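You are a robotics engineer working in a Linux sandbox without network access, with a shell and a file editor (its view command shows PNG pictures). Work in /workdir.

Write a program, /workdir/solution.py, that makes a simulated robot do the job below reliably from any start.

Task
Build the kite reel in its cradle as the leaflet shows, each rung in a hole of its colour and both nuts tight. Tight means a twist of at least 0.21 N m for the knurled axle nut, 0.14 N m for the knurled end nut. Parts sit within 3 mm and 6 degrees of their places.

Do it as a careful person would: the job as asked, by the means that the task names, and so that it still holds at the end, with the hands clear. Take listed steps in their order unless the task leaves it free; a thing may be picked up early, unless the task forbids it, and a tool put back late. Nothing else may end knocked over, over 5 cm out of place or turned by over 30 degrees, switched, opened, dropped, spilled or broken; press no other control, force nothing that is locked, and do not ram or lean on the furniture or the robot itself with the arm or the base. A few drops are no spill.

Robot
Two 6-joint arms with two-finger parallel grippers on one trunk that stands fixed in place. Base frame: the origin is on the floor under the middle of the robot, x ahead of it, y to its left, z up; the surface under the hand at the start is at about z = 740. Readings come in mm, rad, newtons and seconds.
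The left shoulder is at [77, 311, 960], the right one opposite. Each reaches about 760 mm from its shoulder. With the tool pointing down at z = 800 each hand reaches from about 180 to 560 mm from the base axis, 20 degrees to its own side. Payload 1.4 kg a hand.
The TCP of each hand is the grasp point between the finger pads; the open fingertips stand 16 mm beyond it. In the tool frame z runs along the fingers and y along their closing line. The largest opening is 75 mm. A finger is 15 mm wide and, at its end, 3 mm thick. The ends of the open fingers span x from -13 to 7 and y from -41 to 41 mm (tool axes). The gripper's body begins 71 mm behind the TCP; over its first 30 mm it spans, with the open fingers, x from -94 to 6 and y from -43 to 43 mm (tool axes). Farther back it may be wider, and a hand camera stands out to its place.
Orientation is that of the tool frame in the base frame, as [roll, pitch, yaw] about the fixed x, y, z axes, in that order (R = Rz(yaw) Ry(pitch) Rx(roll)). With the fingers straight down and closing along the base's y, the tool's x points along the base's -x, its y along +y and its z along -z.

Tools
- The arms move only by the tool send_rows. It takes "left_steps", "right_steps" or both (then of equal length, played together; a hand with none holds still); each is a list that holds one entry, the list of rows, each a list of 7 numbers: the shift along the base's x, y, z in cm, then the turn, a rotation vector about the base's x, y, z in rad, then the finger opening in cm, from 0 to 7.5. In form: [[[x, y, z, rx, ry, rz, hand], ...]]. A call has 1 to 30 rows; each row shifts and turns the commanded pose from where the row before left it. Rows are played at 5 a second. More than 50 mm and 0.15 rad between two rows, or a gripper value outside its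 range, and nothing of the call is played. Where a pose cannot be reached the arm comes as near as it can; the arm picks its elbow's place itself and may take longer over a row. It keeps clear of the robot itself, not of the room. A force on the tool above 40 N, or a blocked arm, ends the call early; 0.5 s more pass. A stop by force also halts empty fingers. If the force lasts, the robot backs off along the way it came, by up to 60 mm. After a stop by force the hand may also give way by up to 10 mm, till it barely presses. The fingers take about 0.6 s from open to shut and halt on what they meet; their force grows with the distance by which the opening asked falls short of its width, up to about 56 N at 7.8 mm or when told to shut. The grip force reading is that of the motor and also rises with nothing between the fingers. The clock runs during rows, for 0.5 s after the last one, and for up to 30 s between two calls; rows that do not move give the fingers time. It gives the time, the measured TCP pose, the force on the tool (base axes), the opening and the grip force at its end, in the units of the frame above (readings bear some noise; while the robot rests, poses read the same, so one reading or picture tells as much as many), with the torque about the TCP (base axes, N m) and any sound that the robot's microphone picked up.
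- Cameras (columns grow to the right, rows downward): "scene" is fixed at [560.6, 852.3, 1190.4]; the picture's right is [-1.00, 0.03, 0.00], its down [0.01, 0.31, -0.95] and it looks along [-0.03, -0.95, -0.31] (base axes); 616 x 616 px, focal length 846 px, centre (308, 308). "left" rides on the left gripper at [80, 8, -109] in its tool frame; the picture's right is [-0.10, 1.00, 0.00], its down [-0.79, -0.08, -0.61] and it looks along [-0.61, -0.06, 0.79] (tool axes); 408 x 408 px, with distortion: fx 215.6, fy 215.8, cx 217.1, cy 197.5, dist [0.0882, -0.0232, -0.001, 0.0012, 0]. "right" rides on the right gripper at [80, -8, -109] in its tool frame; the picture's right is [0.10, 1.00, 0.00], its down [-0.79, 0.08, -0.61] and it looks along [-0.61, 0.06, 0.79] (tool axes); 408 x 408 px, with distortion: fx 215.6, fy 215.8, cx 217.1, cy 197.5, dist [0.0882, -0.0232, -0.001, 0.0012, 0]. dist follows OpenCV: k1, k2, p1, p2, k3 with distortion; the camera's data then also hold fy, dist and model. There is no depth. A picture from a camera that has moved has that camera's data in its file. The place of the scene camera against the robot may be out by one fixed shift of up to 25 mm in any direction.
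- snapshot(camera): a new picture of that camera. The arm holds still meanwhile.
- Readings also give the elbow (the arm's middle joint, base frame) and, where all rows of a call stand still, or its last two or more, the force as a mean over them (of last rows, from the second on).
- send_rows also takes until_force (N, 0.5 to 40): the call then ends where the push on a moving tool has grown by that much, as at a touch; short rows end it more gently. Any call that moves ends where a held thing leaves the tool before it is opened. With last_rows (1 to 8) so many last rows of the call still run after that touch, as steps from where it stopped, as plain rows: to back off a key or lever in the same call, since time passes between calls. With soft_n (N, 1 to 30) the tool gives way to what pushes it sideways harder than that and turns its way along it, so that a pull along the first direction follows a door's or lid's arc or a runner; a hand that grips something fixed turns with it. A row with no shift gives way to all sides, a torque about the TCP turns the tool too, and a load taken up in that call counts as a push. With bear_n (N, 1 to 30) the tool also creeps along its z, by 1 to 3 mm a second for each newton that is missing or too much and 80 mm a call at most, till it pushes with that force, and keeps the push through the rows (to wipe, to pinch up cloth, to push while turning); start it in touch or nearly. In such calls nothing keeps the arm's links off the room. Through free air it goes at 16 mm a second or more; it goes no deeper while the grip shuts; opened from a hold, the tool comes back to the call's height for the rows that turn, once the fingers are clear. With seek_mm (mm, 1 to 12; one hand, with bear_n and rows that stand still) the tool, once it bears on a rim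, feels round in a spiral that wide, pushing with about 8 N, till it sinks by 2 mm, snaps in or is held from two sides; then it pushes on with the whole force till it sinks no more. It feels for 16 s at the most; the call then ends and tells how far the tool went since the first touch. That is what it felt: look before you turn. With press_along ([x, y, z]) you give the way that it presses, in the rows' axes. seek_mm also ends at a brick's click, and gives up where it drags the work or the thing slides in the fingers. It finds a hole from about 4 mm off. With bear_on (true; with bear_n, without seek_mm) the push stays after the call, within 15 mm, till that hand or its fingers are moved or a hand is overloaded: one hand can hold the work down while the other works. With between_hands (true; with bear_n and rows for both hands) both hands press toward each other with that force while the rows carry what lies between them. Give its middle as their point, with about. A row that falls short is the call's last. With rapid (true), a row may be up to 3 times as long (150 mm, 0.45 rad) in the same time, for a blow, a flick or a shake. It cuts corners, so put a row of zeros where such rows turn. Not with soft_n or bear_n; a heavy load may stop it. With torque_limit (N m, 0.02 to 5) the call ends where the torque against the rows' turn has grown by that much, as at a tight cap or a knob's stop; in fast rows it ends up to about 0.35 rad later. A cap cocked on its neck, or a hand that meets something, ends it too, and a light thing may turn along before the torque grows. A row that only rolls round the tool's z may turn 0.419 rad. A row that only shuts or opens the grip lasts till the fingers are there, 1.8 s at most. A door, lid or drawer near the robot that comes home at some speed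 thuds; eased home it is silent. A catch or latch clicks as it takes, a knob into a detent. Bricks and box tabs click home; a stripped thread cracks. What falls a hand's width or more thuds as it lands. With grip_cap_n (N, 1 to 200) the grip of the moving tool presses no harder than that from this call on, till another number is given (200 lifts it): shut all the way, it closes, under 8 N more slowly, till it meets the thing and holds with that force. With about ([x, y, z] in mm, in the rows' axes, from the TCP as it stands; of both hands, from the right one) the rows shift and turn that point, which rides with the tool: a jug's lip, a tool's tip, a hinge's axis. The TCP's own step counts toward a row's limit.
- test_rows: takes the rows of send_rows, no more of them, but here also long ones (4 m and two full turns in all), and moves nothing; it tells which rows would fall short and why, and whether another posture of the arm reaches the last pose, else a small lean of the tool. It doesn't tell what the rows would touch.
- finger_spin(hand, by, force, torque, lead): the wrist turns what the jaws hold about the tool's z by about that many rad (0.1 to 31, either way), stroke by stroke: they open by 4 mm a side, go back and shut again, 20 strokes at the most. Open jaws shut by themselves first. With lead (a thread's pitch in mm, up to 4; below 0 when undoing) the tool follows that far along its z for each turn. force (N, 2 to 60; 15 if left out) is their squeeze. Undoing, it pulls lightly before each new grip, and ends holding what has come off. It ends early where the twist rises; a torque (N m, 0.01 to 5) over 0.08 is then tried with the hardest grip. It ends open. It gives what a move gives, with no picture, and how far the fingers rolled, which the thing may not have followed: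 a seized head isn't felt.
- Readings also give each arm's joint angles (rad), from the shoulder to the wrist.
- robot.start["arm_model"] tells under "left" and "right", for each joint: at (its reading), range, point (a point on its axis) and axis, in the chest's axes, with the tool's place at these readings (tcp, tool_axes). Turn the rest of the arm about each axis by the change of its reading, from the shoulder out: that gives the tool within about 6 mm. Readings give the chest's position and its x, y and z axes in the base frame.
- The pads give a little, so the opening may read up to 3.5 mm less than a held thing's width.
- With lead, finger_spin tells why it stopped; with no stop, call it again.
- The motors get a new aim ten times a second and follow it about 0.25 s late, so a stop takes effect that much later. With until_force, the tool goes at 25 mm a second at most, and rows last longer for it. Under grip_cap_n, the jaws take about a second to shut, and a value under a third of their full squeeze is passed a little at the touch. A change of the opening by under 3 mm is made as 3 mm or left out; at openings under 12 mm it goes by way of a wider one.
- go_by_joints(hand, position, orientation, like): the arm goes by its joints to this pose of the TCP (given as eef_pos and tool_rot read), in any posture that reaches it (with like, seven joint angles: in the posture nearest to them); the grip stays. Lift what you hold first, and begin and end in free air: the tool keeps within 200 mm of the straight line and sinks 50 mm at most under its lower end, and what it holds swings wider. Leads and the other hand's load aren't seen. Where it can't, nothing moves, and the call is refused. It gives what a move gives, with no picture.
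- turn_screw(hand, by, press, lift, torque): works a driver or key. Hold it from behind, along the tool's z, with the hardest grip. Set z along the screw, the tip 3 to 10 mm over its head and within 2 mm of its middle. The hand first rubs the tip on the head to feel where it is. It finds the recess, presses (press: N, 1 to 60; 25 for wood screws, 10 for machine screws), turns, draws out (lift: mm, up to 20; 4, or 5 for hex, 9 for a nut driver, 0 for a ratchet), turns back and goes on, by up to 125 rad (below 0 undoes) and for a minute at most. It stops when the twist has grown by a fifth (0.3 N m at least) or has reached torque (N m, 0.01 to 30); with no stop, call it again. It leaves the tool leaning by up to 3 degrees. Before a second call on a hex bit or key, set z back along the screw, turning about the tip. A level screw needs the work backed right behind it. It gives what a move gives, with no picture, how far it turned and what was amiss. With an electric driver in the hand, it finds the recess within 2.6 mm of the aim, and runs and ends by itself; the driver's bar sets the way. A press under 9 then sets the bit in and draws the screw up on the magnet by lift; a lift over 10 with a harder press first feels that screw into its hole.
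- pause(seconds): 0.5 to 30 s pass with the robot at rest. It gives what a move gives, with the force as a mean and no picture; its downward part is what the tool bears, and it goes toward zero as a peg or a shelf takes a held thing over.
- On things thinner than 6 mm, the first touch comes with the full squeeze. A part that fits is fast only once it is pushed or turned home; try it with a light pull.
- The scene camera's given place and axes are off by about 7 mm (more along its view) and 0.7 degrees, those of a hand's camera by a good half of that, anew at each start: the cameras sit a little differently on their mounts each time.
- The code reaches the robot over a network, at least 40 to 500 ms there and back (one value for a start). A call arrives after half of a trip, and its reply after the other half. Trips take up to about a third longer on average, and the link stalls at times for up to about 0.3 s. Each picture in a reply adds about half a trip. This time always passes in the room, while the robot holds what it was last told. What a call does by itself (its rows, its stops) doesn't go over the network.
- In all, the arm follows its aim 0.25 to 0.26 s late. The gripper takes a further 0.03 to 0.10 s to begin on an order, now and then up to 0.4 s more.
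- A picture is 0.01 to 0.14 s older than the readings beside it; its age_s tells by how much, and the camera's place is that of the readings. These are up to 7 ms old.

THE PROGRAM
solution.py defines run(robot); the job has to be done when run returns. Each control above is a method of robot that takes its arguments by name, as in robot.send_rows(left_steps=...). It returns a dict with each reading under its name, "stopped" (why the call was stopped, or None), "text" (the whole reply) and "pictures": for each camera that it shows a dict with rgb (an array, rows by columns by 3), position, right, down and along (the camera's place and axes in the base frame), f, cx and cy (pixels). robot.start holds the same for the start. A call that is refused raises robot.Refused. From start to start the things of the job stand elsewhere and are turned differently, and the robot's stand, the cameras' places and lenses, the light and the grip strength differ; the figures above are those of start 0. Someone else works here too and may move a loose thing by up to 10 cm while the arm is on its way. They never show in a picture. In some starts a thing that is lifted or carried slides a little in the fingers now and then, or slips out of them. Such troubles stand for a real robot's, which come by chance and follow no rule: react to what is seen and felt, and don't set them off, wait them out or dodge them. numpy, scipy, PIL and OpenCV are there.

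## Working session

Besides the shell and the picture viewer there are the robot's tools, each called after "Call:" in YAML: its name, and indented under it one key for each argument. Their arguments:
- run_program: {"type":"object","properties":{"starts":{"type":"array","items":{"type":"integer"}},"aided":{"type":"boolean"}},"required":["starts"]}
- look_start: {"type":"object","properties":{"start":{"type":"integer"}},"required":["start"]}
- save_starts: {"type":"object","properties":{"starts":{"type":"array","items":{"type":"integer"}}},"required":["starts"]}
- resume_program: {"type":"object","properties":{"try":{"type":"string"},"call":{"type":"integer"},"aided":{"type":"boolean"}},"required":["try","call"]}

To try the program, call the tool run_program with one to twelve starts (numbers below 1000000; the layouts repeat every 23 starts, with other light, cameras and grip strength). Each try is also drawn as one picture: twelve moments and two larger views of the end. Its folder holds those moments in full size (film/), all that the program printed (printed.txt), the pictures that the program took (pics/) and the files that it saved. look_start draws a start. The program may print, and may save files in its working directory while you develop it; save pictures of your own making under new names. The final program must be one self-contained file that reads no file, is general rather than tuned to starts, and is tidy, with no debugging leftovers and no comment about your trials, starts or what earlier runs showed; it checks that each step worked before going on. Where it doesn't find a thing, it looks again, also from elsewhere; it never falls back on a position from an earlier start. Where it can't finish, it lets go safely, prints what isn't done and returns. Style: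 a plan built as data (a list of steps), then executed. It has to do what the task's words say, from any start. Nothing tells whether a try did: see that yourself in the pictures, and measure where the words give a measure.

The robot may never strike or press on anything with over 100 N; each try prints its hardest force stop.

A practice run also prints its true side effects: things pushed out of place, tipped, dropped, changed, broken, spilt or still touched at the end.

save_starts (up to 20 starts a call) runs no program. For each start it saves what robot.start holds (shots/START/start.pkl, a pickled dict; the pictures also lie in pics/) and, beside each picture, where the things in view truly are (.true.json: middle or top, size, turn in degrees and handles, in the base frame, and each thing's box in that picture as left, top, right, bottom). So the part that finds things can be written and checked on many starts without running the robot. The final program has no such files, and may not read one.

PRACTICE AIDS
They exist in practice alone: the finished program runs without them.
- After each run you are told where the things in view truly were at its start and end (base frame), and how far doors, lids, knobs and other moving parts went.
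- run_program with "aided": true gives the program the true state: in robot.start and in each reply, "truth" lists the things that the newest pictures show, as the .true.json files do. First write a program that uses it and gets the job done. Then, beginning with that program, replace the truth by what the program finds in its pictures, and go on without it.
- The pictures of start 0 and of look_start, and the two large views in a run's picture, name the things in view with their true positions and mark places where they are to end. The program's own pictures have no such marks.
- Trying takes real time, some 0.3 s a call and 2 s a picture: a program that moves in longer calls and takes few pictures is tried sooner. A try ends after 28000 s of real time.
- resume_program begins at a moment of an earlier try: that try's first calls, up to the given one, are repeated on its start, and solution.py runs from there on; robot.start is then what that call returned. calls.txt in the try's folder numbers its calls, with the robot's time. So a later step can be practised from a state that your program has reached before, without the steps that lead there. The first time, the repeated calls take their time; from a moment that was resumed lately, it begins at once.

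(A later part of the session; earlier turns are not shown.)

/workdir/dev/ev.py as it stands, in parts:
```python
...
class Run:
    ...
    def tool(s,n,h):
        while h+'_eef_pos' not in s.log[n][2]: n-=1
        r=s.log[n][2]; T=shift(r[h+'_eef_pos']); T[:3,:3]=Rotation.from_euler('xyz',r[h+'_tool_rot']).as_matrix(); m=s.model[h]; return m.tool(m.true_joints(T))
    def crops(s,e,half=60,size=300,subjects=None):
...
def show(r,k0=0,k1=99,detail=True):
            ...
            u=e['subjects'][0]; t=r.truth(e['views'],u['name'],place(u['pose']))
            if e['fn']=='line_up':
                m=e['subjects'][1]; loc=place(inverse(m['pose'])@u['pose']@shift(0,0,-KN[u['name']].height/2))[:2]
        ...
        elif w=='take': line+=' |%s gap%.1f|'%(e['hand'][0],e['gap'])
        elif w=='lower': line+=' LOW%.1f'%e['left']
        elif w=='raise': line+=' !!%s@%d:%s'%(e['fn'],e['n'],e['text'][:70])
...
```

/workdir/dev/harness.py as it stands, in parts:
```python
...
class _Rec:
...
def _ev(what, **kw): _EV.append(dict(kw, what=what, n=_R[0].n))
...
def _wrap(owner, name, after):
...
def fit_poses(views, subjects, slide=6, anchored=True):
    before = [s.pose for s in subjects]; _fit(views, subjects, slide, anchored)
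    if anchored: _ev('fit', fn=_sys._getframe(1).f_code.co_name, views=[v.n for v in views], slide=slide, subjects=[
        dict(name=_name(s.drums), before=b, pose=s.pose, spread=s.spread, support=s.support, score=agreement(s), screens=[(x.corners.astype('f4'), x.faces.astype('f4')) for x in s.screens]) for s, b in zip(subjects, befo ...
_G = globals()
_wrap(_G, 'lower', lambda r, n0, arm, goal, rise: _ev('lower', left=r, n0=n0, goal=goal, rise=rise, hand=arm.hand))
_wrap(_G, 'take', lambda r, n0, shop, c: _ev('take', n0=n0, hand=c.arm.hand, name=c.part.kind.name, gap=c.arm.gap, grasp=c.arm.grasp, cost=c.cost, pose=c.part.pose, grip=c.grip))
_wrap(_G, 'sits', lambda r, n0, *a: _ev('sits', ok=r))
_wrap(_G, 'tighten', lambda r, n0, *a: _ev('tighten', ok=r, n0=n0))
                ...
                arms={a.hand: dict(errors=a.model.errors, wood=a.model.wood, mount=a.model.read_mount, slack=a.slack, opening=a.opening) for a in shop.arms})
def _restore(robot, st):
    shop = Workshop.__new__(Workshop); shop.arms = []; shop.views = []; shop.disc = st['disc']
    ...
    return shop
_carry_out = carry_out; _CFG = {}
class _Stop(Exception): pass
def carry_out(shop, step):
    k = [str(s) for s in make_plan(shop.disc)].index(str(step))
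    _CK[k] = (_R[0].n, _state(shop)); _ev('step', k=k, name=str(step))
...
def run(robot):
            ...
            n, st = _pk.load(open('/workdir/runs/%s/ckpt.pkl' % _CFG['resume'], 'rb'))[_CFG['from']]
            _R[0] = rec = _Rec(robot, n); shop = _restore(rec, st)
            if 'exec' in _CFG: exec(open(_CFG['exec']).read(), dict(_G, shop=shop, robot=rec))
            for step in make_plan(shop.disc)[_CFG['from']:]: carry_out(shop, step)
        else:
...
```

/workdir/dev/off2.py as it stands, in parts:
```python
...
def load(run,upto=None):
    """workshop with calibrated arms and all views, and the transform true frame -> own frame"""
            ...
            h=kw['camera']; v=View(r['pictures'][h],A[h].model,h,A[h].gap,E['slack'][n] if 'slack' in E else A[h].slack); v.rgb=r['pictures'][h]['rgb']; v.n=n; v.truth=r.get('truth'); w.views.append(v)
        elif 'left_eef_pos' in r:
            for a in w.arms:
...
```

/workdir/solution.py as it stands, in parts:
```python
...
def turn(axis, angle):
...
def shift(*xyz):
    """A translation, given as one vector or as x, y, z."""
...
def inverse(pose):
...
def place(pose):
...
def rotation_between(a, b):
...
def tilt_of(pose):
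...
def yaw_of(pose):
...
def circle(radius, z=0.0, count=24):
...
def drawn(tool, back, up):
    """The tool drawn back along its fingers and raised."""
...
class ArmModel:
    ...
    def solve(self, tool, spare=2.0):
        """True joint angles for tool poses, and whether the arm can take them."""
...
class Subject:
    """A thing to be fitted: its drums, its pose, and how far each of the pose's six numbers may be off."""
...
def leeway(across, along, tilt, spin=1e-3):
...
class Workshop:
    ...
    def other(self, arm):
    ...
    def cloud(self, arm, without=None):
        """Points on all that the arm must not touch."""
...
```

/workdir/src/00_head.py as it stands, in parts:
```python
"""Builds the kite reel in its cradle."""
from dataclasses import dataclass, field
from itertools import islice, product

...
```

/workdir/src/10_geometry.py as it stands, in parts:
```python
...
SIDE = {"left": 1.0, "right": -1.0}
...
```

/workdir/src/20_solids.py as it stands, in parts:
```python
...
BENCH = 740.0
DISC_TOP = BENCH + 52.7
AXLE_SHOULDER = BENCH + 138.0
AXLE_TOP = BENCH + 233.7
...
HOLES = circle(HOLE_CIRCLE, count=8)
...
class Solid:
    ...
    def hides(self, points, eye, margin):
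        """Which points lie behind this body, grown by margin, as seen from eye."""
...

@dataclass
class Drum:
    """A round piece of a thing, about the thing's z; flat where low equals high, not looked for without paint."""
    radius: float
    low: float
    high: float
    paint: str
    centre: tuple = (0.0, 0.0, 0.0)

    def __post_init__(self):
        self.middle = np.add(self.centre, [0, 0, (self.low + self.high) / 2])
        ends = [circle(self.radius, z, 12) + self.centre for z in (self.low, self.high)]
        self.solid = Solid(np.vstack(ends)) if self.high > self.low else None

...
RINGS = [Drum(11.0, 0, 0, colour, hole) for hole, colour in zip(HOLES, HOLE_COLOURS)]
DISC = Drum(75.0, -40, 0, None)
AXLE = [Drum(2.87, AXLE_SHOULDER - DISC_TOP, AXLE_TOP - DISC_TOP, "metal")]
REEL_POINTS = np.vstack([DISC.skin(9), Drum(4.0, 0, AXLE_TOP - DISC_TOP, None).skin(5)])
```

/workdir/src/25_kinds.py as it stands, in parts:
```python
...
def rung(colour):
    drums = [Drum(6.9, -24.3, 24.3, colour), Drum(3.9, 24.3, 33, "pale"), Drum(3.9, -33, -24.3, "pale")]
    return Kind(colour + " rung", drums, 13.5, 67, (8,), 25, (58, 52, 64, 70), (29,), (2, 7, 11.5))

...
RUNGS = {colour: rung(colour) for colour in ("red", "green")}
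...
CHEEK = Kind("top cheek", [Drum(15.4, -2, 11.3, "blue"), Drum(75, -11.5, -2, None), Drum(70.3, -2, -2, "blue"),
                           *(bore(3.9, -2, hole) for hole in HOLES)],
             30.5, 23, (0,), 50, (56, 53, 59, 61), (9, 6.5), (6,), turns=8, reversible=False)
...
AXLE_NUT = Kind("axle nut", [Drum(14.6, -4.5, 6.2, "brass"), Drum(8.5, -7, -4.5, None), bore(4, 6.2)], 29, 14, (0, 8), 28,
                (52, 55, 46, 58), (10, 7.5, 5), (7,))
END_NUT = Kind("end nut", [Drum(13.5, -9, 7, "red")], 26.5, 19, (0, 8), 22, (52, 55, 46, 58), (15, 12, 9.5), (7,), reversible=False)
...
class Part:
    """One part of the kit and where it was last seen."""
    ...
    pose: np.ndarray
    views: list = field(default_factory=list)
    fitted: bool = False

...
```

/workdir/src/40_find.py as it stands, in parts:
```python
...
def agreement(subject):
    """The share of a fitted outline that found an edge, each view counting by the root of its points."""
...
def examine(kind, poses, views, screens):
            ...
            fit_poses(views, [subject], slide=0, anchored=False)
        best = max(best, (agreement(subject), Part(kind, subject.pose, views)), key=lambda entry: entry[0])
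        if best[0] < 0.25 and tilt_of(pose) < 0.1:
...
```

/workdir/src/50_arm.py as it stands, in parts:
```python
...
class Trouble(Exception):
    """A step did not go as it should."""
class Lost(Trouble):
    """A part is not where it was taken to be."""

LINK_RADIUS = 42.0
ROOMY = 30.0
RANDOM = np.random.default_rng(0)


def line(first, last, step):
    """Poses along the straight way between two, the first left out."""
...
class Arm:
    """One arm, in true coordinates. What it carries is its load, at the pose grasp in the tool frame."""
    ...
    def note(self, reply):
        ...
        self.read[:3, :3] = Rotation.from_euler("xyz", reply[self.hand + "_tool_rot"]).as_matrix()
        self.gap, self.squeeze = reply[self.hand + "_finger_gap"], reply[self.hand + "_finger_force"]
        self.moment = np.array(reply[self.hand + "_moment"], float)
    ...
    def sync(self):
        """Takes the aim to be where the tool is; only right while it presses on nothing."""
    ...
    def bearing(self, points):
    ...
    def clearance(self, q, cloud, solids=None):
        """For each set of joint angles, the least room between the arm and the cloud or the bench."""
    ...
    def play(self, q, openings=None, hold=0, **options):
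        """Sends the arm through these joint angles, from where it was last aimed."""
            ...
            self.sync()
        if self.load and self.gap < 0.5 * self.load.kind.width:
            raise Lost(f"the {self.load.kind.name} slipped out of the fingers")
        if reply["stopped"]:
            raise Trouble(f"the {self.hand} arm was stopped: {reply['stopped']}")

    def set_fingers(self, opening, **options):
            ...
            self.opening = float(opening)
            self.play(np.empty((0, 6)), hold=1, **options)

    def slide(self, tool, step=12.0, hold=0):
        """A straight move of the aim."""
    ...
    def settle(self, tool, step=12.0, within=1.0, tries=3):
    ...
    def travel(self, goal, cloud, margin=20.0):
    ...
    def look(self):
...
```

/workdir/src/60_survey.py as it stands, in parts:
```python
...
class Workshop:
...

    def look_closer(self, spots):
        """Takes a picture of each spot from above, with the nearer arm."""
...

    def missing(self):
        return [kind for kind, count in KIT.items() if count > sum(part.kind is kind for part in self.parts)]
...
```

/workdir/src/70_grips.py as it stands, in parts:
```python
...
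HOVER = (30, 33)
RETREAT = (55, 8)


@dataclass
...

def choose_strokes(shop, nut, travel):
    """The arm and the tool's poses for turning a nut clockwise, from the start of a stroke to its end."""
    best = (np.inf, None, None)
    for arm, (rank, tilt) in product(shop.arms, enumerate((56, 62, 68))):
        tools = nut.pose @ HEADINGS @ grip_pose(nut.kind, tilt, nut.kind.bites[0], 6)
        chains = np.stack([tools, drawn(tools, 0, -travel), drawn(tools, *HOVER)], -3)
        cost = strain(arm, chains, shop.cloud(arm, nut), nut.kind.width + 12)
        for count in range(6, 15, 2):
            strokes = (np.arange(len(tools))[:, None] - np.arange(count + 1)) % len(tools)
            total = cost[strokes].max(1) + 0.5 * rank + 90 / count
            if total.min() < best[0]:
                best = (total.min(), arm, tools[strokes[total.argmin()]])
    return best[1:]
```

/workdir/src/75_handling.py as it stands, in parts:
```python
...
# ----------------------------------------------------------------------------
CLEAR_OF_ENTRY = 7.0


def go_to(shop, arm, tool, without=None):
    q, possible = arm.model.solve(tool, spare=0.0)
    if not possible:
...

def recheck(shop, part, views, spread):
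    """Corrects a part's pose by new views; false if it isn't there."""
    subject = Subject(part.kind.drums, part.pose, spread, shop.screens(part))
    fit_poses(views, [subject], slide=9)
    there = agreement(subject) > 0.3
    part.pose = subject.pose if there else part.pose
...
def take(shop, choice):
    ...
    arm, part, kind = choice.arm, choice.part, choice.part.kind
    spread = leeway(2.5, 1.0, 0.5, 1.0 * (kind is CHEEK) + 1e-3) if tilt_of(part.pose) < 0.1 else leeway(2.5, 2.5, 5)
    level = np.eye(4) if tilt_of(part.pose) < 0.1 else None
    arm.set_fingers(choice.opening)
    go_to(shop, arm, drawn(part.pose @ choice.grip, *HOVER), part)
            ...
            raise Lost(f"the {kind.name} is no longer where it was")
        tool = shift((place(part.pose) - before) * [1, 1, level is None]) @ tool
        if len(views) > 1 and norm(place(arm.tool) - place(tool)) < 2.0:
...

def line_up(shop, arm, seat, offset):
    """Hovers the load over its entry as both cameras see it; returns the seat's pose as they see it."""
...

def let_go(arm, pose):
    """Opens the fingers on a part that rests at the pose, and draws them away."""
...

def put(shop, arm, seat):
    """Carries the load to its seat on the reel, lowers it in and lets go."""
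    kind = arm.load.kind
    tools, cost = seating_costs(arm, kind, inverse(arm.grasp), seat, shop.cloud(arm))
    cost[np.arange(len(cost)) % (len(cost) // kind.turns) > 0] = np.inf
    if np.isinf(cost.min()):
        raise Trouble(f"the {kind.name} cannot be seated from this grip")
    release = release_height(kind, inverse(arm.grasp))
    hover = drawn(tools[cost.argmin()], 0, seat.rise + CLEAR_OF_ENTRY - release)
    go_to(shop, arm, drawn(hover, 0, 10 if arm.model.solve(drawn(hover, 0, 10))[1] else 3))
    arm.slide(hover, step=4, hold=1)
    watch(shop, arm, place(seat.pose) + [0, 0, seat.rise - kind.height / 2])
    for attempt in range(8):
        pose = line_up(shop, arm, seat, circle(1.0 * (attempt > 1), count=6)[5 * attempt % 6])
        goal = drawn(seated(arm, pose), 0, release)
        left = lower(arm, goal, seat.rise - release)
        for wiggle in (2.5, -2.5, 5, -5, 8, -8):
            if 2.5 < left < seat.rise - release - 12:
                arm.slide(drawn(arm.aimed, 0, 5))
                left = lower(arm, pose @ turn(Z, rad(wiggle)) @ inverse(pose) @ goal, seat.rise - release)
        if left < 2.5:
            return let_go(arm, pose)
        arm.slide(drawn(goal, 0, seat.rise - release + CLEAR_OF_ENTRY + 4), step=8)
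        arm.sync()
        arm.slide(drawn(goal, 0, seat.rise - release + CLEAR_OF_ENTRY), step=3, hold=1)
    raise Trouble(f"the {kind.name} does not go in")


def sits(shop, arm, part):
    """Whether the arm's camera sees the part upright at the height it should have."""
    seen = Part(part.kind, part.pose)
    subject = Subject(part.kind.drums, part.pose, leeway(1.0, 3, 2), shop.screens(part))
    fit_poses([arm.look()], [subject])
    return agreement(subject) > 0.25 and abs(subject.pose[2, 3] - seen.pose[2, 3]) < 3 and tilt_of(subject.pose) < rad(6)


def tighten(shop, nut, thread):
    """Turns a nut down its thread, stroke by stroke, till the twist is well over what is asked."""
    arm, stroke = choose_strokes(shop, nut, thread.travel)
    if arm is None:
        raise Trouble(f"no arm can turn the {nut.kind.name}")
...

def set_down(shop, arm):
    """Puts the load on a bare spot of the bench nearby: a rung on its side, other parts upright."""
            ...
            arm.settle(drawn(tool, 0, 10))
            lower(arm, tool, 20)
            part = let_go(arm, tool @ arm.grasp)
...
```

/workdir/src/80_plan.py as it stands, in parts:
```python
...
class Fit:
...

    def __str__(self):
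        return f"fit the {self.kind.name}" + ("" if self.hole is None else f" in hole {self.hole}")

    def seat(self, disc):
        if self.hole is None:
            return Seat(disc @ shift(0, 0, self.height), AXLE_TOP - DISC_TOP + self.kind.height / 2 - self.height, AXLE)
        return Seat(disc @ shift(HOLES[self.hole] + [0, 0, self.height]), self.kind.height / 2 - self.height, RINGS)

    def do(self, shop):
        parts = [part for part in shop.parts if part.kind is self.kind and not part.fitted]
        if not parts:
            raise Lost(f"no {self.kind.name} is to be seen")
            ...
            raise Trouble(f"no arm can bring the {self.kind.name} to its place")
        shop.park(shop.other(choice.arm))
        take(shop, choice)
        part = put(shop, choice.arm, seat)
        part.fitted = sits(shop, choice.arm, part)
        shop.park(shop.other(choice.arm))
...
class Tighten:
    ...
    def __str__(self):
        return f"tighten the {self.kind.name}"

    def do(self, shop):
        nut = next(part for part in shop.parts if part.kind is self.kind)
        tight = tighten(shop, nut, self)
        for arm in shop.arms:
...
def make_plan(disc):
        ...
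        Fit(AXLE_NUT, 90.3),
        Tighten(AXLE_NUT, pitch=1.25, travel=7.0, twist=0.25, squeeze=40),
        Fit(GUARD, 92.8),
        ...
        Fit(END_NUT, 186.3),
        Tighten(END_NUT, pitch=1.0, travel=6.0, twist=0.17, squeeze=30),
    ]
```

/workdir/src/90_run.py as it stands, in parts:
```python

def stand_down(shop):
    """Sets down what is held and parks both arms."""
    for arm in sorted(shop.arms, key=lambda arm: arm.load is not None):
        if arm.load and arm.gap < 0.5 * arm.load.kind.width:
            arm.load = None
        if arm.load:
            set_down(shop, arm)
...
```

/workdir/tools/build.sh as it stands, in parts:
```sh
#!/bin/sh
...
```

```bash
cd /workdir; grep -h -o -i "stopped in row[^;]*" runs/*/printed.txt | sed 's/[0-9]\+/N/g' | sort | uniq -c | sort -rn | head; grep -il "torque_limit" runs/*/solution.py | head -3
python - <<'EOF'
def sub(f,a,b):
    s=open(f).read(); assert s.count(a)==1,(f,a,s.count(a)); open(f,'w').write(s.replace(a,b))
def cut(f,a,b,new):
    s=open(f).read(); i=s.index(a); j=s.index(b,i) if b else len(s); open(f,'w').write(s[:i]+new+s[j:])
f='src/50_arm.py'
sub(f,'''LINK_RADIUS = 42.0''','''class Stopped(Trouble):
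    """The robot ended a move early."""


LINK_RADIUS = 42.0''')
sub(f,'''            raise Trouble(f"the {self.hand} arm was stopped: {reply['stopped']}")
''','''            raise Stopped(f"the {self.hand} arm was {reply['stopped']}")

    def feel_for_hole(self):
        """Has the robot search round with the load, which bears on a rim, and push it in."""
        with suppress(Stopped):
            self.play(NOWHERE, hold=3, bear_n=5, seek_mm=4, press_along=[0, 0, -1])
        self.sync()
''')
sub(f,'''            self.play(np.empty((0, 6)), hold=1, **options)''','''            self.play(NOWHERE, hold=1, **options)''')
sub(f,'''ROOMY = 30.0
''','''ROOMY = 30.0
NOWHERE = np.empty((0, 6))
''')
sub('src/00_head.py','from dataclasses import dataclass, field\n','from contextlib import suppress\nfrom dataclasses import dataclass\n')
sub('src/25_kinds.py','    views: list = field(default_factory=list)\n','')
sub('src/40_find.py','Part(kind, subject.pose, views)','Part(kind, subject.pose)')
sub('src/25_kinds.py','13.5, 67, (8,), 25,','13.5, 67, (8,), 42,')

f='src/70_grips.py'
cut(f,'@dataclass\nclass Seat','@dataclass\nclass Choice','''@dataclass
class Seat:
    """Where a part is to rest, the heights over that at which it may catch, and the marks of the reel to steer by."""
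    pose: np.ndarray
    snags: list
    marks: list

    @property
    def rise(self):
        return self.snags[0]


''')
cut(f,'def choose_strokes',None,'''def choose_strokes(shop, nut, travel):
    """The arm and its poses in the nut's frame for turning it clockwise, from the start of a stroke to its end."""
    best, headings = (np.inf, None, None), turn(Z, STROKE_STEP * np.arange(48))
    for arm, (rank, tilt) in product(shop.arms, enumerate((68, 62, 56))):
        options = headings @ grip_pose(nut.kind, tilt, nut.kind.bites[0] + 1, 4.5)
        tools = nut.pose @ options
        chains = np.stack([tools, drawn(tools, 0, -travel), drawn(tools, *HOVER)], -3)
        cost = strain(arm, chains, shop.cloud(arm, nut), nut.kind.width + 12)
        for count in range(4, 15, 2):
            strokes = (np.arange(len(tools))[:, None] - np.arange(count + 1)) % len(tools)
            total = cost[strokes].max(1) + 0.7 * rank + 90 / count
            if total.min() < best[0]:
                best = (total.min(), arm, options[strokes[total.argmin()]])
    return best[1:]
''')
sub(f,'RETREAT = (55, 8)\n','RETREAT = (55, 8)\nSTROKE_STEP = rad(7.5)\n')

f='src/75_handling.py'
cut(f,'def line_up','def let_go','''def locate_load(shop, arm, seat, views):
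    """Corrects the grasp by what the views show of the load; returns the seat's pose as they see it."""
    kind, screens, fits = arm.load.kind, shop.screens() + views[0].own_hand, []
    slips = [shift(0, 0, 0)] + [shift(x, 0, z) @ turn(Y, rad(swing)) for x, z, swing in SLIPS]
    for slip in slips:
        held = Subject(kind.drums, arm.tool @ shift(place(arm.grasp)) @ slip @ shift(-place(arm.grasp)) @ arm.grasp, play_in_hand(arm), screens)
        marks = Subject(seat.marks, shop.disc, leeway(2.5, 1.0, 0.1, 2) if seat.marks is RINGS else leeway(3, 0.5, 0.1), screens)
        fit_poses(views, [held, marks], slide=9)
        fits.append((agreement(held), held.pose, marks.pose))
        if fits[0][0] > 0.48:
            break
    score, held, reel = max(fits, key=lambda fit: fit[0] + 0.04 * (fit is fits[0]))
    if score < 0.2:
        raise Trouble(f"the {kind.name} does not show in the fingers")
    arm.grasp = inverse(arm.tool) @ held
    return reel @ inverse(shop.disc) @ seat.pose


def line_up(shop, arm, seat, offset):
    """Hovers the load over its entry as both cameras see it; returns the seat's pose as they see it."""
    for _ in range(4):
        pose = shift(offset) @ locate_load(shop, arm, seat, [arm.look(), shop.other(arm).look()])
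        entry = drawn(seated(arm, pose), 0, seat.rise)
        near = norm((place(entry) - place(arm.tool))[:2]) < 3 and norm(rotation_between(entry, arm.tool)) < rad(2.5)
        for height in (CLEAR_OF_ENTRY + 3, CLEAR_OF_ENTRY - 3 * near):
            arm.sync()
            arm.slide(drawn(entry, 0, height), step=5, hold=height <= CLEAR_OF_ENTRY)
        if near:
            break
    arm.sync()
    return pose


def over(tool, goal):
    return tool[2, 3] - goal[2, 3]


def lower(arm, goal, snags):
    """Lowers the load toward the goal till it catches, gently past the snags; returns how far short it stays."""
    stops = np.r_[np.subtract(snags, 4), np.subtract(snags, 8), -3]
    while (left := over(arm.tool, goal)) > HOME:
        height = over(arm.aimed, goal)
        if left - height > (2.8 if np.abs(stops - height).min() < 3 else 4.5):
            break
        arm.slide(drawn(goal, 0, max(height - 16, -3, *stops[stops < height - 1.5])), step=6)
    return left


def stir(arm, size, press):
    """Presses the load down while circling it once and twisting it to and fro."""
    middle = drawn(arm.aimed, 0, over(arm.tool, arm.aimed) - press)
    axis, phase = shift(place(middle @ arm.grasp)), np.linspace(0, 2 * np.pi, 8)
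    ring = shift(size * np.cos(phase), size * np.sin(phase), 0) @ axis @ turn(Z, rad(1.5 * size) * np.sin(phase)) @ inverse(axis)
    arm.play(arm.model.solve(np.vstack([ring @ middle, [middle]]))[0])
    arm.slide(drawn(middle, 0, min(press - 2, over(arm.tool, middle))))


def work_in(arm, goal, snags):
    """Lowers the load and works it free where it catches; returns how far short of the goal it stays."""
    left, sizes = lower(arm, goal, snags), [1.5, 2.5]
    if left > HOME and arm.load.kind in RUNGS.values():
        arm.slide(drawn(arm.aimed, 0, over(arm.tool, arm.aimed) + 1.5))
        arm.feel_for_hole()
        return over(arm.tool, goal)
    while left > HOME and sizes:
        size = sizes.pop(0)
        stir(arm, size, 4 + 2 * size * (left < snags[0] - 10))
        before, left = left, lower(arm, goal, snags)
        sizes = [1.5, 2.5] if left < before - 8 else sizes
    return left


''')
cut(f,'def put','def set_down','''def put(shop, arm, seat):
    """Carries the load to its seat on the reel, works it in and lets go."""
    kind = arm.load.kind
    tools, cost = seating_costs(arm, kind, inverse(arm.grasp), seat, shop.cloud(arm))
    cost[np.arange(len(cost)) % (len(cost) // kind.turns) > 0] = np.inf
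    if np.isinf(cost.min()):
        raise Trouble(f"the {kind.name} cannot be seated from this grip")
    hover = drawn(tools[cost.argmin()], 0, seat.rise + CLEAR_OF_ENTRY - release_height(kind, inverse(arm.grasp)))
    go_to(shop, arm, drawn(hover, 0, 10 if arm.model.solve(drawn(hover, 0, 10))[1] else 3))
    arm.slide(hover, step=4, hold=1)
    watch(shop, arm, place(seat.pose) + [0, 0, seat.rise - kind.height / 2])
    for offset in np.vstack([np.zeros((2, 3)), circle(1.2, count=5)[[0, 2, 4, 1, 3]]]):
        pose = line_up(shop, arm, seat, offset)
        release = release_height(kind, inverse(arm.grasp))
        upright, snags = drawn(seated(arm, pose), 0, release), np.subtract(seat.snags, release)
        for aside, spin in zip([np.zeros(3), *circle(1.2, count=5)[[0, 2, 4, 1, 3]]], rad([0, 1.5, -1.5, 3, -3, 0])):
            goal = shift(aside) @ pose @ turn(Z, spin) @ inverse(pose) @ upright
            left = work_in(arm, goal, snags)
            if left <= HOME:
                return let_go(arm, pose)
            if left > snags[0] - 16:
                break
            arm.slide(drawn(goal, 0, left + 9), step=5)
        arm.slide(drawn(goal, 0, snags[0] + CLEAR_OF_ENTRY + 2), step=7, hold=1)
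    raise Trouble(f"the {kind.name} does not go in")


def sits(shop, part, views):
    """Whether the views show the part upright at the height it should have. Notes how the reel has turned."""
    screens = shop.screens(part)
    seen = Subject(part.kind.drums, part.pose, leeway(1.5, 3, 2), screens)
    rings = Subject(RINGS, shop.disc, leeway(2, 1, 0.1, 2), screens)
    fit_poses(views, [seen, rings] if part.kind in RUNGS.values() else [seen], anchored=False)
    if part.kind in RUNGS.values() and agreement(rings) > 0.4:
        shop.disc = shop.disc @ turn(Z, rotation_between(shop.disc, rings.pose)[2])
    return agreement(seen) > 0.25 and abs(over(seen.pose, part.pose)) < 3.5 and tilt_of(seen.pose) < rad(7)


def centre_on(shop, arm, nut, stroke):
    """Brings the open fingers round a nut on the axle and finds its middle from both ends of the stroke."""
    middle, spread = len(stroke) // 2, leeway(3, 2.5, 0.3)
    go_to(shop, arm, drawn(nut.pose @ stroke[middle], *HOVER), nut)
    views = [arm.look()]
    if not recheck(shop, nut, views, spread):
        raise Lost(f"the {nut.kind.name} is not on the axle")
    arm.settle(nut.pose @ stroke[middle], step=8, within=1.5)
    for swing in (stroke[middle:], stroke[::-1]):
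        arm.play(arm.model.solve(nut.pose @ swing[1:])[0], hold=1)
        views.append(arm.look())
    recheck(shop, nut, views, spread, anchored=False)
    nut.pose = shift(place(nut.pose)) @ turn(Z, yaw_of(nut.pose))
    arm.settle(nut.pose @ stroke[0], step=4, within=1.0, tries=2)


def tighten(shop, nut, thread):
    """Turns a nut down its thread, stroke by stroke, till twice in a row it resists with the twist that is asked."""
    floor = DISC_TOP + thread.height
    arm, stroke = choose_strokes(shop, nut, max(nut.pose[2, 3] - floor, 0))
    if arm is None:
        raise Trouble(f"no arm can turn the {nut.kind.name}")
    opening, advance = nut.kind.width + 11, thread.pitch * STROKE_STEP / (2 * np.pi)
    arm.set_fingers(opening)
    centre_on(shop, arm, nut, stroke)
    resisted, rows_left = 0, (1.4 * max(nut.pose[2, 3] - floor, 0) + 2) / advance
    while resisted < 2 and rows_left > 0:
        way = arm.model.solve(nut.pose @ stroke)[0]
        back = way[np.abs(way - arm.aim).sum(1).argmin()::-1]
        arm.play([arm.aim, *back, way[0]], [opening] * (len(back) + 1) + [0], grip_cap_n=thread.squeeze)
        if abs(arm.gap - nut.kind.width) > 4:
            break
        sunk = np.minimum(advance * np.arange(1, len(stroke)), max(nut.pose[2, 3] - floor, 0))
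        try:
            arm.play(arm.model.solve(shift(0, 0, -sunk) @ nut.pose @ stroke[1:])[0], torque_limit=thread.twist)
            resisted = 0
        except Stopped as stop:
            resisted += "torque" in str(stop) or "twist" in str(stop)
        nut.pose, rows_left = shift(0, 0, -sunk[-1]) @ nut.pose, rows_left - len(sunk)
    arm.set_fingers(opening)
    arm.sync()
    arm.slide(drawn(arm.tool, *RETREAT), hold=1)
    nut.pose[2, 3] = floor
    return resisted >= 2 and sits(shop, nut, [arm.look()])


''')
sub(f,'CLEAR_OF_ENTRY = 7.0\n','''CLEAR_OF_ENTRY = 7.0
HOME = 1.1
# Ways in which a part may have slipped in the fingers: along the tool's x and z, and round the closing line.
SLIPS = [(5, 3, 0), (-5, -3, 0), (9, 6, 0), (-3, 5, 0), (0, 0, 14), (0, 0, -14), (5, 3, 14), (5, 3, -14)]
''')
sub(f,'def recheck(shop, part, views, spread):','def recheck(shop, part, views, spread, anchored=True):')
sub(f,'''    fit_poses(views, [subject], slide=9)
    there = agreement(subject) > 0.3''','''    fit_poses(views, [subject], slide=9, anchored=anchored)
    there = agreement(subject) > 0.25''')
sub(f,'''    level = np.eye(4) if tilt_of(part.pose) < 0.1 else None
''','''    upright = tilt_of(part.pose) < 0.1
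''')
sub(f,'''    spread = leeway(2.5, 1.0, 0.5, 1.0 * (kind is CHEEK) + 1e-3) if tilt_of(part.pose) < 0.1 else leeway(2.5, 2.5, 5)
    upright = tilt_of(part.pose) < 0.1
''','''    upright = tilt_of(part.pose) < 0.1
    spread = leeway(2.5, 1.0, 0.5, 1.0 * (kind is CHEEK) + 1e-3) if upright else leeway(2.5, 2.5, 5)
''')
sub(f,'[1, 1, level is None]','[1, 1, not upright]')
sub(f,'lower(arm, tool, 20)','lower(arm, tool, [4])')

f='src/80_plan.py'
cut(f,'    def seat(self, disc):','    def do(self, shop):\n        parts','''    def seat(self, disc):
        foot = DISC_TOP + self.height - self.kind.height / 2
        if self.hole is not None:
            return Seat(disc @ shift(HOLES[self.hole] + [0, 0, self.height]), [DISC_TOP - foot], RINGS)
        snags = [level - foot for level in (AXLE_TOP, AXLE_SHOULDER, PIN_TOP) if level > foot + 4 and (level != PIN_TOP or self.kind is CHEEK)]
        return Seat(disc @ shift(0, 0, self.height), snags or [AXLE_TOP - foot], AXLE)

''')
sub(f,'sits(shop, choice.arm, part)','sits(shop, part, [arm.look() for arm in shop.arms])')
cut(f,'@dataclass\nclass Tighten','    def __str__(self):\n        return f"tighten','''@dataclass
class Tighten:
    """Turns a nut down its thread to about that height, till it takes that twist from fingers with that squeeze."""
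    kind: Kind
    height: float
    pitch: float
    twist: float
    squeeze: float

''')
sub(f,'Tighten(AXLE_NUT, pitch=1.25, travel=7.0, twist=0.25, squeeze=40)','Tighten(AXLE_NUT, 83.3, pitch=1.25, twist=0.26, squeeze=50)')
sub(f,'Tighten(END_NUT, pitch=1.0, travel=6.0, twist=0.17, squeeze=30)','Tighten(END_NUT, 180.3, pitch=1.0, twist=0.18, squeeze=38)')
sub('src/20_solids.py','AXLE_SHOULDER =','PIN_TOP = BENCH + 110.0\nAXLE_SHOULDER =')

f='dev/harness.py'
sub(f,"_wrap(_G, 'lower', lambda r, n0, arm, goal, rise: _ev('lower', left=r, n0=n0, goal=goal, rise=rise, hand=arm.hand))",
"_wrap(_G, 'lower', lambda r, n0, arm, goal, snags: _ev('lower', left=r, n0=n0, goal=goal, snags=snags, hand=arm.hand))\n_wrap(_G, 'work_in', lambda r, n0, *a: _ev('work_in', left=r))")
sub(f,"    if anchored: _ev('fit'","    if _sys._getframe(1).f_code.co_name != 'examine': _ev('fit'")
f='dev/ev.py'
sub(f,"if e['fn']=='line_up':","if e['fn'] in('line_up','locate_load'):")
sub(f,"        elif w=='lower': line+=' LOW%.1f'%e['left']","        elif w=='lower': line+=' v%.1f'%e['left']\n        elif w=='work_in': line+=' W%.1f'%e['left']")
EOF
grep -n "views" src/*.py | grep -i "part.views"; tools/build.sh harness; python -c "import solution"
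```

```text
      6 stopped in row N (right hand): the force on the tool changed by as muc
      5 stopped in row N (left hand): it sank and bears again, or is held from two sides
      4 stopped in row N (left hand): the force on the tool changed by as muc
      1 stopped in row N (right hand): the force on the tool changed by as much as was asked
      1 stopped in row N (right hand): the force on the tool changed by as mu
      1 stopped in row N (left hand): the held thing left the tool
1882 solution.py
```

```bash
cd /workdir; for d in runs/019* runs/020* runs/021* runs/022* runs/023*; do echo "$d $(stat -c '%y' $d/solution.py | cut -c12-19) $(stat -c '%y' $d/printed.txt | cut -c12-19) $(ls -t --full-time $d/pics | sed -n '2p;$p' | awk '{print substr($7,1,8)}' | tr '\n' ' ') $(stat -c '%y' $d/log.pkl 2>/dev/null| cut -c12-19) $(tail -1 $d/calls.txt)"; done
```

```text
runs/019_start7 18:59:58 19:02:32 00:00:00 00:00:00  19:02:32 64 143.7 s send_rows
runs/020_start23 19:05:26 19:08:12 00:00:00 00:00:00  19:08:12 62 150.8 s send_rows
runs/020_start24 19:05:31 19:07:40 00:00:00 00:00:00  19:07:40 64 103.3 s send_rows
runs/020_start25 19:06:02 19:08:12 00:00:00 00:00:00  19:08:12 63 116.8 s send_rows
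runs/020_start26 19:06:08 19:08:20 00:00:00 00:00:00  19:08:20 63 114.9 s send_rows
runs/020_start27 19:04:46 19:07:17 00:00:00 00:00:00  19:07:17 63 118.3 s send_rows
runs/020_start28 19:06:09 19:08:42 00:00:00 00:00:00  19:08:42 63 150.4 s send_rows
runs/020_start29 19:06:07 19:08:42 00:00:00 00:00:00  19:08:42 67 143.8 s send_rows
runs/020_start31 19:04:42 19:07:01 00:00:00 00:00:00  19:07:01 64 105.8 s send_rows
runs/020_start32 19:05:20 19:07:44 00:00:00 00:00:00  19:07:44 62 123.9 s send_rows
runs/020_start34 19:04:43 19:07:12 00:00:00 00:00:00  19:07:12 66 114.4 s send_rows
runs/020_start36 19:05:26 19:07:58 00:00:00 00:00:00  19:07:58 65 133.7 s send_rows
runs/020_start37 19:04:42 19:07:30 00:00:00 00:00:00  19:07:30 66 140.3 s send_rows
runs/021_start31 19:44:13 20:26:04 00:00:00 00:00:00  20:26:04 955 1314.0 s send_rows
runs/021_start35 19:44:12 20:07:06 00:00:00 00:00:00  20:07:06 646 984.2 s send_rows
runs/022_start31 20:39:55 20:56:27 00:00:00 00:00:00  20:56:27 441 640.7 s send_rows
runs/023_start31 20:58:22 21:10:45 00:00:00 00:00:00  21:10:45 420 645.5 s send_rows
```

```bash
cd /workdir; cat > tools/ed.py <<'EOF'
def sub(f,a,b):
    s=open(f).read(); assert s.count(a)==1,(f,a,s.count(a)); open(f,'w').write(s.replace(a,b))
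def cut(f,a,b,new):
    s=open(f).read(); i=s.index(a); j=s.index(b,i) if b else len(s); open(f,'w').write(s[:i]+new+s[j:])
EOF
python - <<'EOF'
exec(open('tools/ed.py').read())
sub('src/20_solids.py','''AXLE = [Drum(2.87, AXLE_SHOULDER - DISC_TOP, AXLE_TOP - DISC_TOP, "metal")]''',
'''AXLE = [Drum(2.87, 97, AXLE_TOP - DISC_TOP, "metal")]
SLEEVED_AXLE = [Drum(2.87, 169, AXLE_TOP - DISC_TOP, "metal"), Drum(13.6, 95.8, 164.8, "black")]''')
f='src/75_handling.py'
cut(f,'    kind, screens, fits = arm.load.kind','        fit_poses(views, [held, marks]','''    kind, middle, fits = arm.load.kind, shift(place(arm.grasp)), []
    screens = views[0].own_hand + (shop.screens() if seat.marks is RINGS else [])
    for x, z, swing in SLIPS:
        grasp = middle @ shift(x, 0, z) @ turn(Y, rad(swing)) @ inverse(middle) @ arm.grasp
        held = Subject(kind.drums, arm.tool @ grasp, play_in_hand(arm), screens)
        marks = Subject(seat.marks, shop.disc, leeway(2.5, 1.0, 0.1, 2) if seat.marks is RINGS else leeway(3, 0.5, 0.1), screens)
''')
sub(f,'SLIPS = [(5, 3, 0),','SLIPS = [(0, 0, 0), (5, 3, 0),')
sub(f,'''def let_go(''','''def is_home(shop, arm, seat, left, release):
    """Whether a load that stays that far short of its goal is in; the cameras judge where a catch feels much the same."""
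    if seat.marks is AXLE or release > 0 or left > 8:
        return left <= (HOME if arm.load.kind is CHEEK else 3.5)
    arm.slide(drawn(arm.aimed, 0, max(over(arm.tool, arm.aimed) - 0.5, 0)), hold=1)
    pose = locate_load(shop, arm, seat, [arm.look(), shop.other(arm).look()])
    return over(arm.tool @ arm.grasp, pose) < min(3.2, 0.55 * seat.rise)


def let_go(''')
sub(f,'''            if left <= HOME:
                return let_go(arm, pose)''','''            if is_home(shop, arm, seat, left, release):
                return let_go(arm, seat.pose @ turn(Z, rotation_between(seat.pose, pose)[2]))''')
sub(f,'''    arm.slide(drawn(arm.tool, *RETREAT), hold=1)
    nut.pose[2, 3] = floor''','''    arm.slide(drawn(arm.tool, *HOVER), hold=1)
    nut.pose[2, 3] = floor''')
f='src/60_survey.py'
cut(f,'    def look_closer','    def missing','''    def peer(self, arm, spot, distance, elevation):
        """A list with a picture of the spot, or an empty one if the arm finds no free place to take it from."""
        cloud, screens = self.cloud(arm), self.screens()
        q = arm.viewpoints(spot + circle(50, count=4), distance, rad(elevation), arm.bearing(spot) + rad([-50, 50]))[:80]
        q = q[(arm.clearance(q, cloud) > 25) & (place(arm.model.tool(q))[:, 2] > BENCH + 130)] if len(q) else q
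        if not len(q):
            return []
        eyes = place(arm.model.tool(q) @ arm.model.mount)
        arm.travel(q[sum(solid.hides(eyes, spot, 3.0) for solid in screens).argmin()], cloud)
        return [arm.look()]

    def look_closer(self, spots):
        """Takes a picture of each spot from above, with the nearer arm."""
        for arm in self.arms:
            for spot in spots:
                if arm is min(self.arms, key=lambda arm: norm(spot - place(arm.model.base))):
                    self.views += self.peer(arm, spot, (200, 320), (45, 85))
            self.park(arm)

    def inspect(self, spot):
        """Pictures of a spot on the reel from the side, by both arms."""
        views = []
        for arm in self.arms:
            views += self.peer(arm, spot, (170, 250), (20, 40))
            self.park(arm)
        return views

''')
f='src/80_plan.py'
sub(f,'''        return Seat(disc @ shift(0, 0, self.height), snags or [AXLE_TOP - foot], AXLE)
''','''        return Seat(disc @ shift(0, 0, self.height), snags or [AXLE_TOP - foot], SLEEVED_AXLE if foot > AXLE_TOP - 20 else AXLE)

    def is_done(self, shop):
        part = Part(self.kind, self.seat(shop.disc).pose)
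        shop.parts = [other for other in shop.parts if other.fitted or other.kind is not self.kind]
        part.fitted = sits(shop, part, shop.inspect(place(part.pose)), sure=0.36)
        shop.parts += [part] * part.fitted
        return part.fitted
''')
sub(f,'''        return f"tighten the {self.kind.name}"
''','''        return f"tighten the {self.kind.name}"

    def is_done(self, shop):
        return False
''')
sub(f,'sits(shop, part, [arm.look() for arm in shop.arms])','sits(shop, part, [arm.look() for arm in shop.arms if arm is choice.arm or seat.marks is not RINGS])')
f='src/75_handling.py'
sub(f,'def sits(shop, part, views):','def sits(shop, part, views, sure=0.25):')
sub(f,'agreement(seen) > 0.25 and','agreement(seen) > sure and')
f='src/90_run.py'
sub(f,'''        stand_down(shop)
        shop.survey_again()
''','''        stand_down(shop)
        loose = list(shop.parts)
        if step.is_done(shop):
            shop.parts = [part for part in shop.parts if part.fitted] + [part for part in loose if not part.fitted]
        shop.survey_again()
''')
EOF
sed -n 1,25p src/90_run.py
```

```text
def stand_down(shop):
    """Sets down what is held and parks both arms."""
    for arm in sorted(shop.arms, key=lambda arm: arm.load is not None):
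        if arm.load and arm.gap < 0.5 * arm.load.kind.width:
            arm.load = None
        if arm.load:
            set_down(shop, arm)
        shop.park(arm)


def carry_out(shop, step):
    for tries_left in range(4, -1, -1):
        try:
            return step.do(shop)
        except Trouble as trouble:
            if not tries_left:
                raise
            print(f"Trying again to {step}: {trouble}.")
        stand_down(shop)
        loose = list(shop.parts)
        if step.is_done(shop):
            shop.parts = [part for part in shop.parts if part.fitted] + [part for part in loose if not part.fitted]
        shop.survey_again()
```

```bash
cd /workdir; python - <<'EOF'
exec(open('tools/ed.py').read())
f='src/90_run.py'
sub(f,'''        loose = list(shop.parts)
        if step.is_done(shop):
            shop.parts = [part for part in shop.parts if part.fitted] + [part for part in loose if not part.fitted]
''','')
sub(f,'''        if arm.load and arm.gap < 0.5 * arm.load.kind.width:
            arm.load = None
''','')
f='src/80_plan.py'
cut(f,'    def is_done(self, shop):\n        part =','    def do(self, shop):\n        parts','')
sub(f,'''
    def is_done(self, shop):
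        return False
''','')
cut(f,'        shop.park(shop.other(choice.arm))\n        take','@dataclass\nclass Tighten','''        arm, part = choice.arm, choice.part
        shop.park(shop.other(arm))
        take(shop, choice)
        try:
            put(shop, arm, seat)
            part.fitted = sits(shop, part, [each.look() for each in shop.arms if each is arm or seat.marks is not RINGS])
        except Lost as trouble:
            print(f"Looking for it, as {trouble}.")
            part.pose = seat.pose
        shop.park(shop.other(arm))
        shop.park(arm)
        part.fitted = part.fitted or sits(shop, part, shop.inspect(place(seat.pose)), sure=0.36)
        if not part.fitted:
            raise Lost(f"the {self.kind.name} does not sit in its place")


''')
f='src/50_arm.py'
sub(f,'''        if self.load and self.gap < 0.5 * self.load.kind.width:
            raise Lost(f"the {self.load.kind.name} slipped out of the fingers")
''','''        if self.load and (self.gap < 0.5 * self.load.kind.width or "left the tool" in str(reply["stopped"])):
            kind, self.load = self.load.kind, None
            self.set_fingers(min(kind.width + 12, 75))
            raise Lost(f"the {kind.name} slipped out of the fingers")
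''')
f='dev/harness.py'
sub(f,"_wrap(_G, 'sits', lambda r, n0, *a: _ev('sits', ok=r))","_wrap(_G, 'sits', lambda r, n0, *a, **k: _ev('sits', ok=r))\n_wrap(_G, 'is_home', lambda r, n0, *a: _ev('home', ok=r))")
sub(f,"    k = [str(s) for s in make_plan(shop.disc)].index(str(step))","    _PLAN[:] = _PLAN or [str(s) for s in make_plan(shop.disc)]; k = _PLAN.index(str(step))")
sub(f,"_carry_out = carry_out; _CFG = {}","_carry_out = carry_out; _CFG = {}; _PLAN = []")
sub(f,"for step in make_plan(shop.disc)[_CFG['from']:]:","for step in make_plan(_pk.load(open('/workdir/runs/%s/ckpt.pkl' % _CFG['resume'], 'rb'))[0][1]['disc'])[_CFG['from']:]:")
sub(f,"            _R[0] = rec = _Rec(robot, n); shop = _restore(rec, st)","            _R[0] = rec = _Rec(robot, n); shop = _restore(rec, st); _PLAN[:] = map(str, make_plan(_pk.load(open('/workdir/runs/%s/ckpt.pkl' % _CFG['resume'], 'rb'))[0][1]['disc']))")
f='dev/ev.py'
sub(f,"        elif w=='work_in'","        elif w=='home': line+=' HOME' if e['ok'] else ' nothome'\n        elif w=='sits': line+='' if e['ok'] else ' NOTSIT'\n        elif w=='work_in'")
EOF
cat > dev/fake.py <<'EOF'
# ideal robot without pictures: runs the handling code's control flow offline
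__name__='x'; exec(open('/workdir/dev/ev.py').read())
H=open('/workdir/dev/harness.py').read(); exec(H[H.index('def _restore'):H.index('_carry_out = carry_out')])
class Bot:
    Refused=ValueError
    def __init__(s,rep):
        s.start=rep; s.P={}; s.gap={}; s.t=0; s.n=0; s.width=None; s.sweeps=0
        for h in SIDE:
            T=shift(rep[h+'_eef_pos']); T[:3,:3]=Rotation.from_euler('xyz',rep[h+'_tool_rot']).as_matrix(); s.P[h]=T; s.gap[h]=rep[h+'_finger_gap']
    def send_rows(s,**k):
        stopped=None
        for h in SIDE:
            rows=k.get(h+'_steps',[[]])[0]; assert len(rows)<=30
            for r in rows:
                assert norm(r[:3])<=5 and norm(r[3:6])<=0.15 and 0<=r[6]<=7.5,r
                s.P[h][:3,3]+=10*np.array(r[:3]); s.P[h][:3,:3]=Rotation.from_rotvec(r[3:6]).as_matrix()@s.P[h][:3,:3]; s.gap[h]=r[6]*10 or s.width or 0
            s.t+=0.2*len(rows)
        s.t+=0.8; s.n+=1
        if 'torque_limit' in k:
            s.sweeps+=1; stopped='torque' if s.sweeps%24 in(22,23) else None
        d=dict(stopped=stopped)
        for h in SIDE: d.update({h+'_eef_pos':place(s.P[h]).tolist(),h+'_tool_rot':Rotation.from_matrix(s.P[h][:3,:3]).as_euler('xyz'),h+'_finger_gap':s.gap[h],h+'_finger_force':0,h+'_moment':[0,0,0]})
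        return d
class V:
    own_hand=[]
def look(arm): bot.pics+=1; return V()
Arm.look=look
def fit_poses(views,subjects,slide=6,anchored=True):
    for s in subjects: s.support=np.array([[100,0.8]]*len(views))
_take=take
def take(shop,c):
    bot.width=c.part.kind.width; _take(shop,c)
_let=let_go
def let_go(arm,pose): bot.width=None; return _let(arm,pose)
_tighten=tighten
def tighten(shop,nut,th):
    bot.width=nut.kind.width; bot.sweeps=0; r=_tighten(shop,nut,th); bot.width=None; return r
def dry(name,steps=None):
    global bot
    r=Run(name); n,st=r.ck[0]
    while 'left_eef_pos' not in r.log[n][2]: n-=1
    bot=Bot(r.log[n][2]); bot.pics=0; shop=_restore(bot,st); out=[]
    for k,step in enumerate(make_plan(shop.disc)):
        t,n=bot.t,bot.n
        try: step.do(shop); out.append('%d:%.0fs/%d'%(k,bot.t-t,bot.n-n))
        except Trouble as e:
            out.append('%d:!%s'%(k,e))
            for a in shop.arms: a.load=None
            if isinstance(step,Fit):
                p=next(p for p in shop.parts if p.kind is step.kind and not p.fitted); p.fitted=True; p.pose=step.seat(shop.disc).pose
    print(name,r.start%23,' '.join(out),'total %.0f s %d calls %d pics'%(bot.t,bot.n,bot.pics)); return shop
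if len(sys.argv)>1:
    for name in sys.argv[1:]: dry(name)
EOF
time python dev/fake.py 021_start31 021_start35
```

```text
Traceback (most recent call last):
  File "/workdir/dev/fake.py", line 53, in <module>
    for name in sys.argv[1:]: dry(name)
                              ~~~^^^^^^
  File "/workdir/dev/fake.py", line 45, in dry
    try: step.do(shop); out.append('%d:%.0fs/%d'%(k,bot.t-t,bot.n-n))
         ~~~~~~~^^^^^^
  File "/workdir/src/80_plan.py", line 35, in do
    put(shop, arm, seat)
    ~~~^^^^^^^^^^^^^^^^^
  File "/workdir/src/75_handling.py", line 203, in put
    pose = line_up(shop, arm, seat, offset)
  File "/workdir/src/75_handling.py", line 126, in line_up
    arm.slide(drawn(entry, 0, height), step=5, hold=height <= CLEAR_OF_ENTRY)
    ~~~~~~~~~^^^^^^^^^^^^^^^^^^^^^^^^^^^^^^^^^^^^^^^^^^^^^^^^^^^^^^^^^^^^^^^^
  File "/workdir/src/50_arm.py", line 171, in slide
    self.play(q, hold=hold)
    ~~~~~~~~~^^^^^^^^^^^^^^
  File "/workdir/src/50_arm.py", line 134, in play
    rows += [[0.0] * 6 + [self.opening / 10]] * hold
            ~~~~~~~~~~~~~~~~~~~~~~~~~~~~~~~~~~^~~~~~
TypeError: can't multiply sequence by non-int of type 'numpy.bool'

real	0m2.286s
user	0m2.398s
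sys	0m0.314s
```

```bash
cd /workdir; python - <<'EOF'
exec(open('tools/ed.py').read())
f='src/75_handling.py'
sub(f,'''        for height in (CLEAR_OF_ENTRY + 3, CLEAR_OF_ENTRY - 3 * near):
            arm.sync()
            arm.slide(drawn(entry, 0, height), step=5, hold=height <= CLEAR_OF_ENTRY)
''','''        arm.sync()
        arm.slide(drawn(entry, 0, CLEAR_OF_ENTRY + 3), step=6)
        arm.sync()
        arm.slide(drawn(entry, 0, CLEAR_OF_ENTRY - 3 * near), step=4, hold=1)
''')
EOF
time python dev/fake.py 021_start31 021_start35
```

```text
021_start31 8 0:56s/29 1:46s/20 2:42s/20 3:51s/22 4:44s/20 5:46s/20 6:43s/20 7:43s/20 8:40s/19 9:51s/28 10:51s/25 11:47s/24 12:200s/55 13:48s/23 14:45s/22 15:43s/19 16:40s/18 17:199s/55 total 1135 s 459 calls 114 pics
021_start35 12 0:53s/29 1:45s/20 2:44s/20 3:41s/20 4:45s/20 5:43s/20 6:44s/20 7:42s/20 8:39s/19 9:51s/28 10:46s/24 11:46s/23 12:200s/55 13:47s/23 14:49s/23 15:40s/19 16:40s/18 17:199s/55 total 1117 s 456 calls 114 pics
real	1m2.858s
user	1m41.756s
sys	0m0.633s
```

```bash
cd /workdir; echo '{}' > dev/cfg.json; tools/build.sh harness; python -c "import solution"; df -h /workdir | tail -1
```

```text
1915 solution.py
/dev/vda        252G  2.7G   79G   4% /
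```

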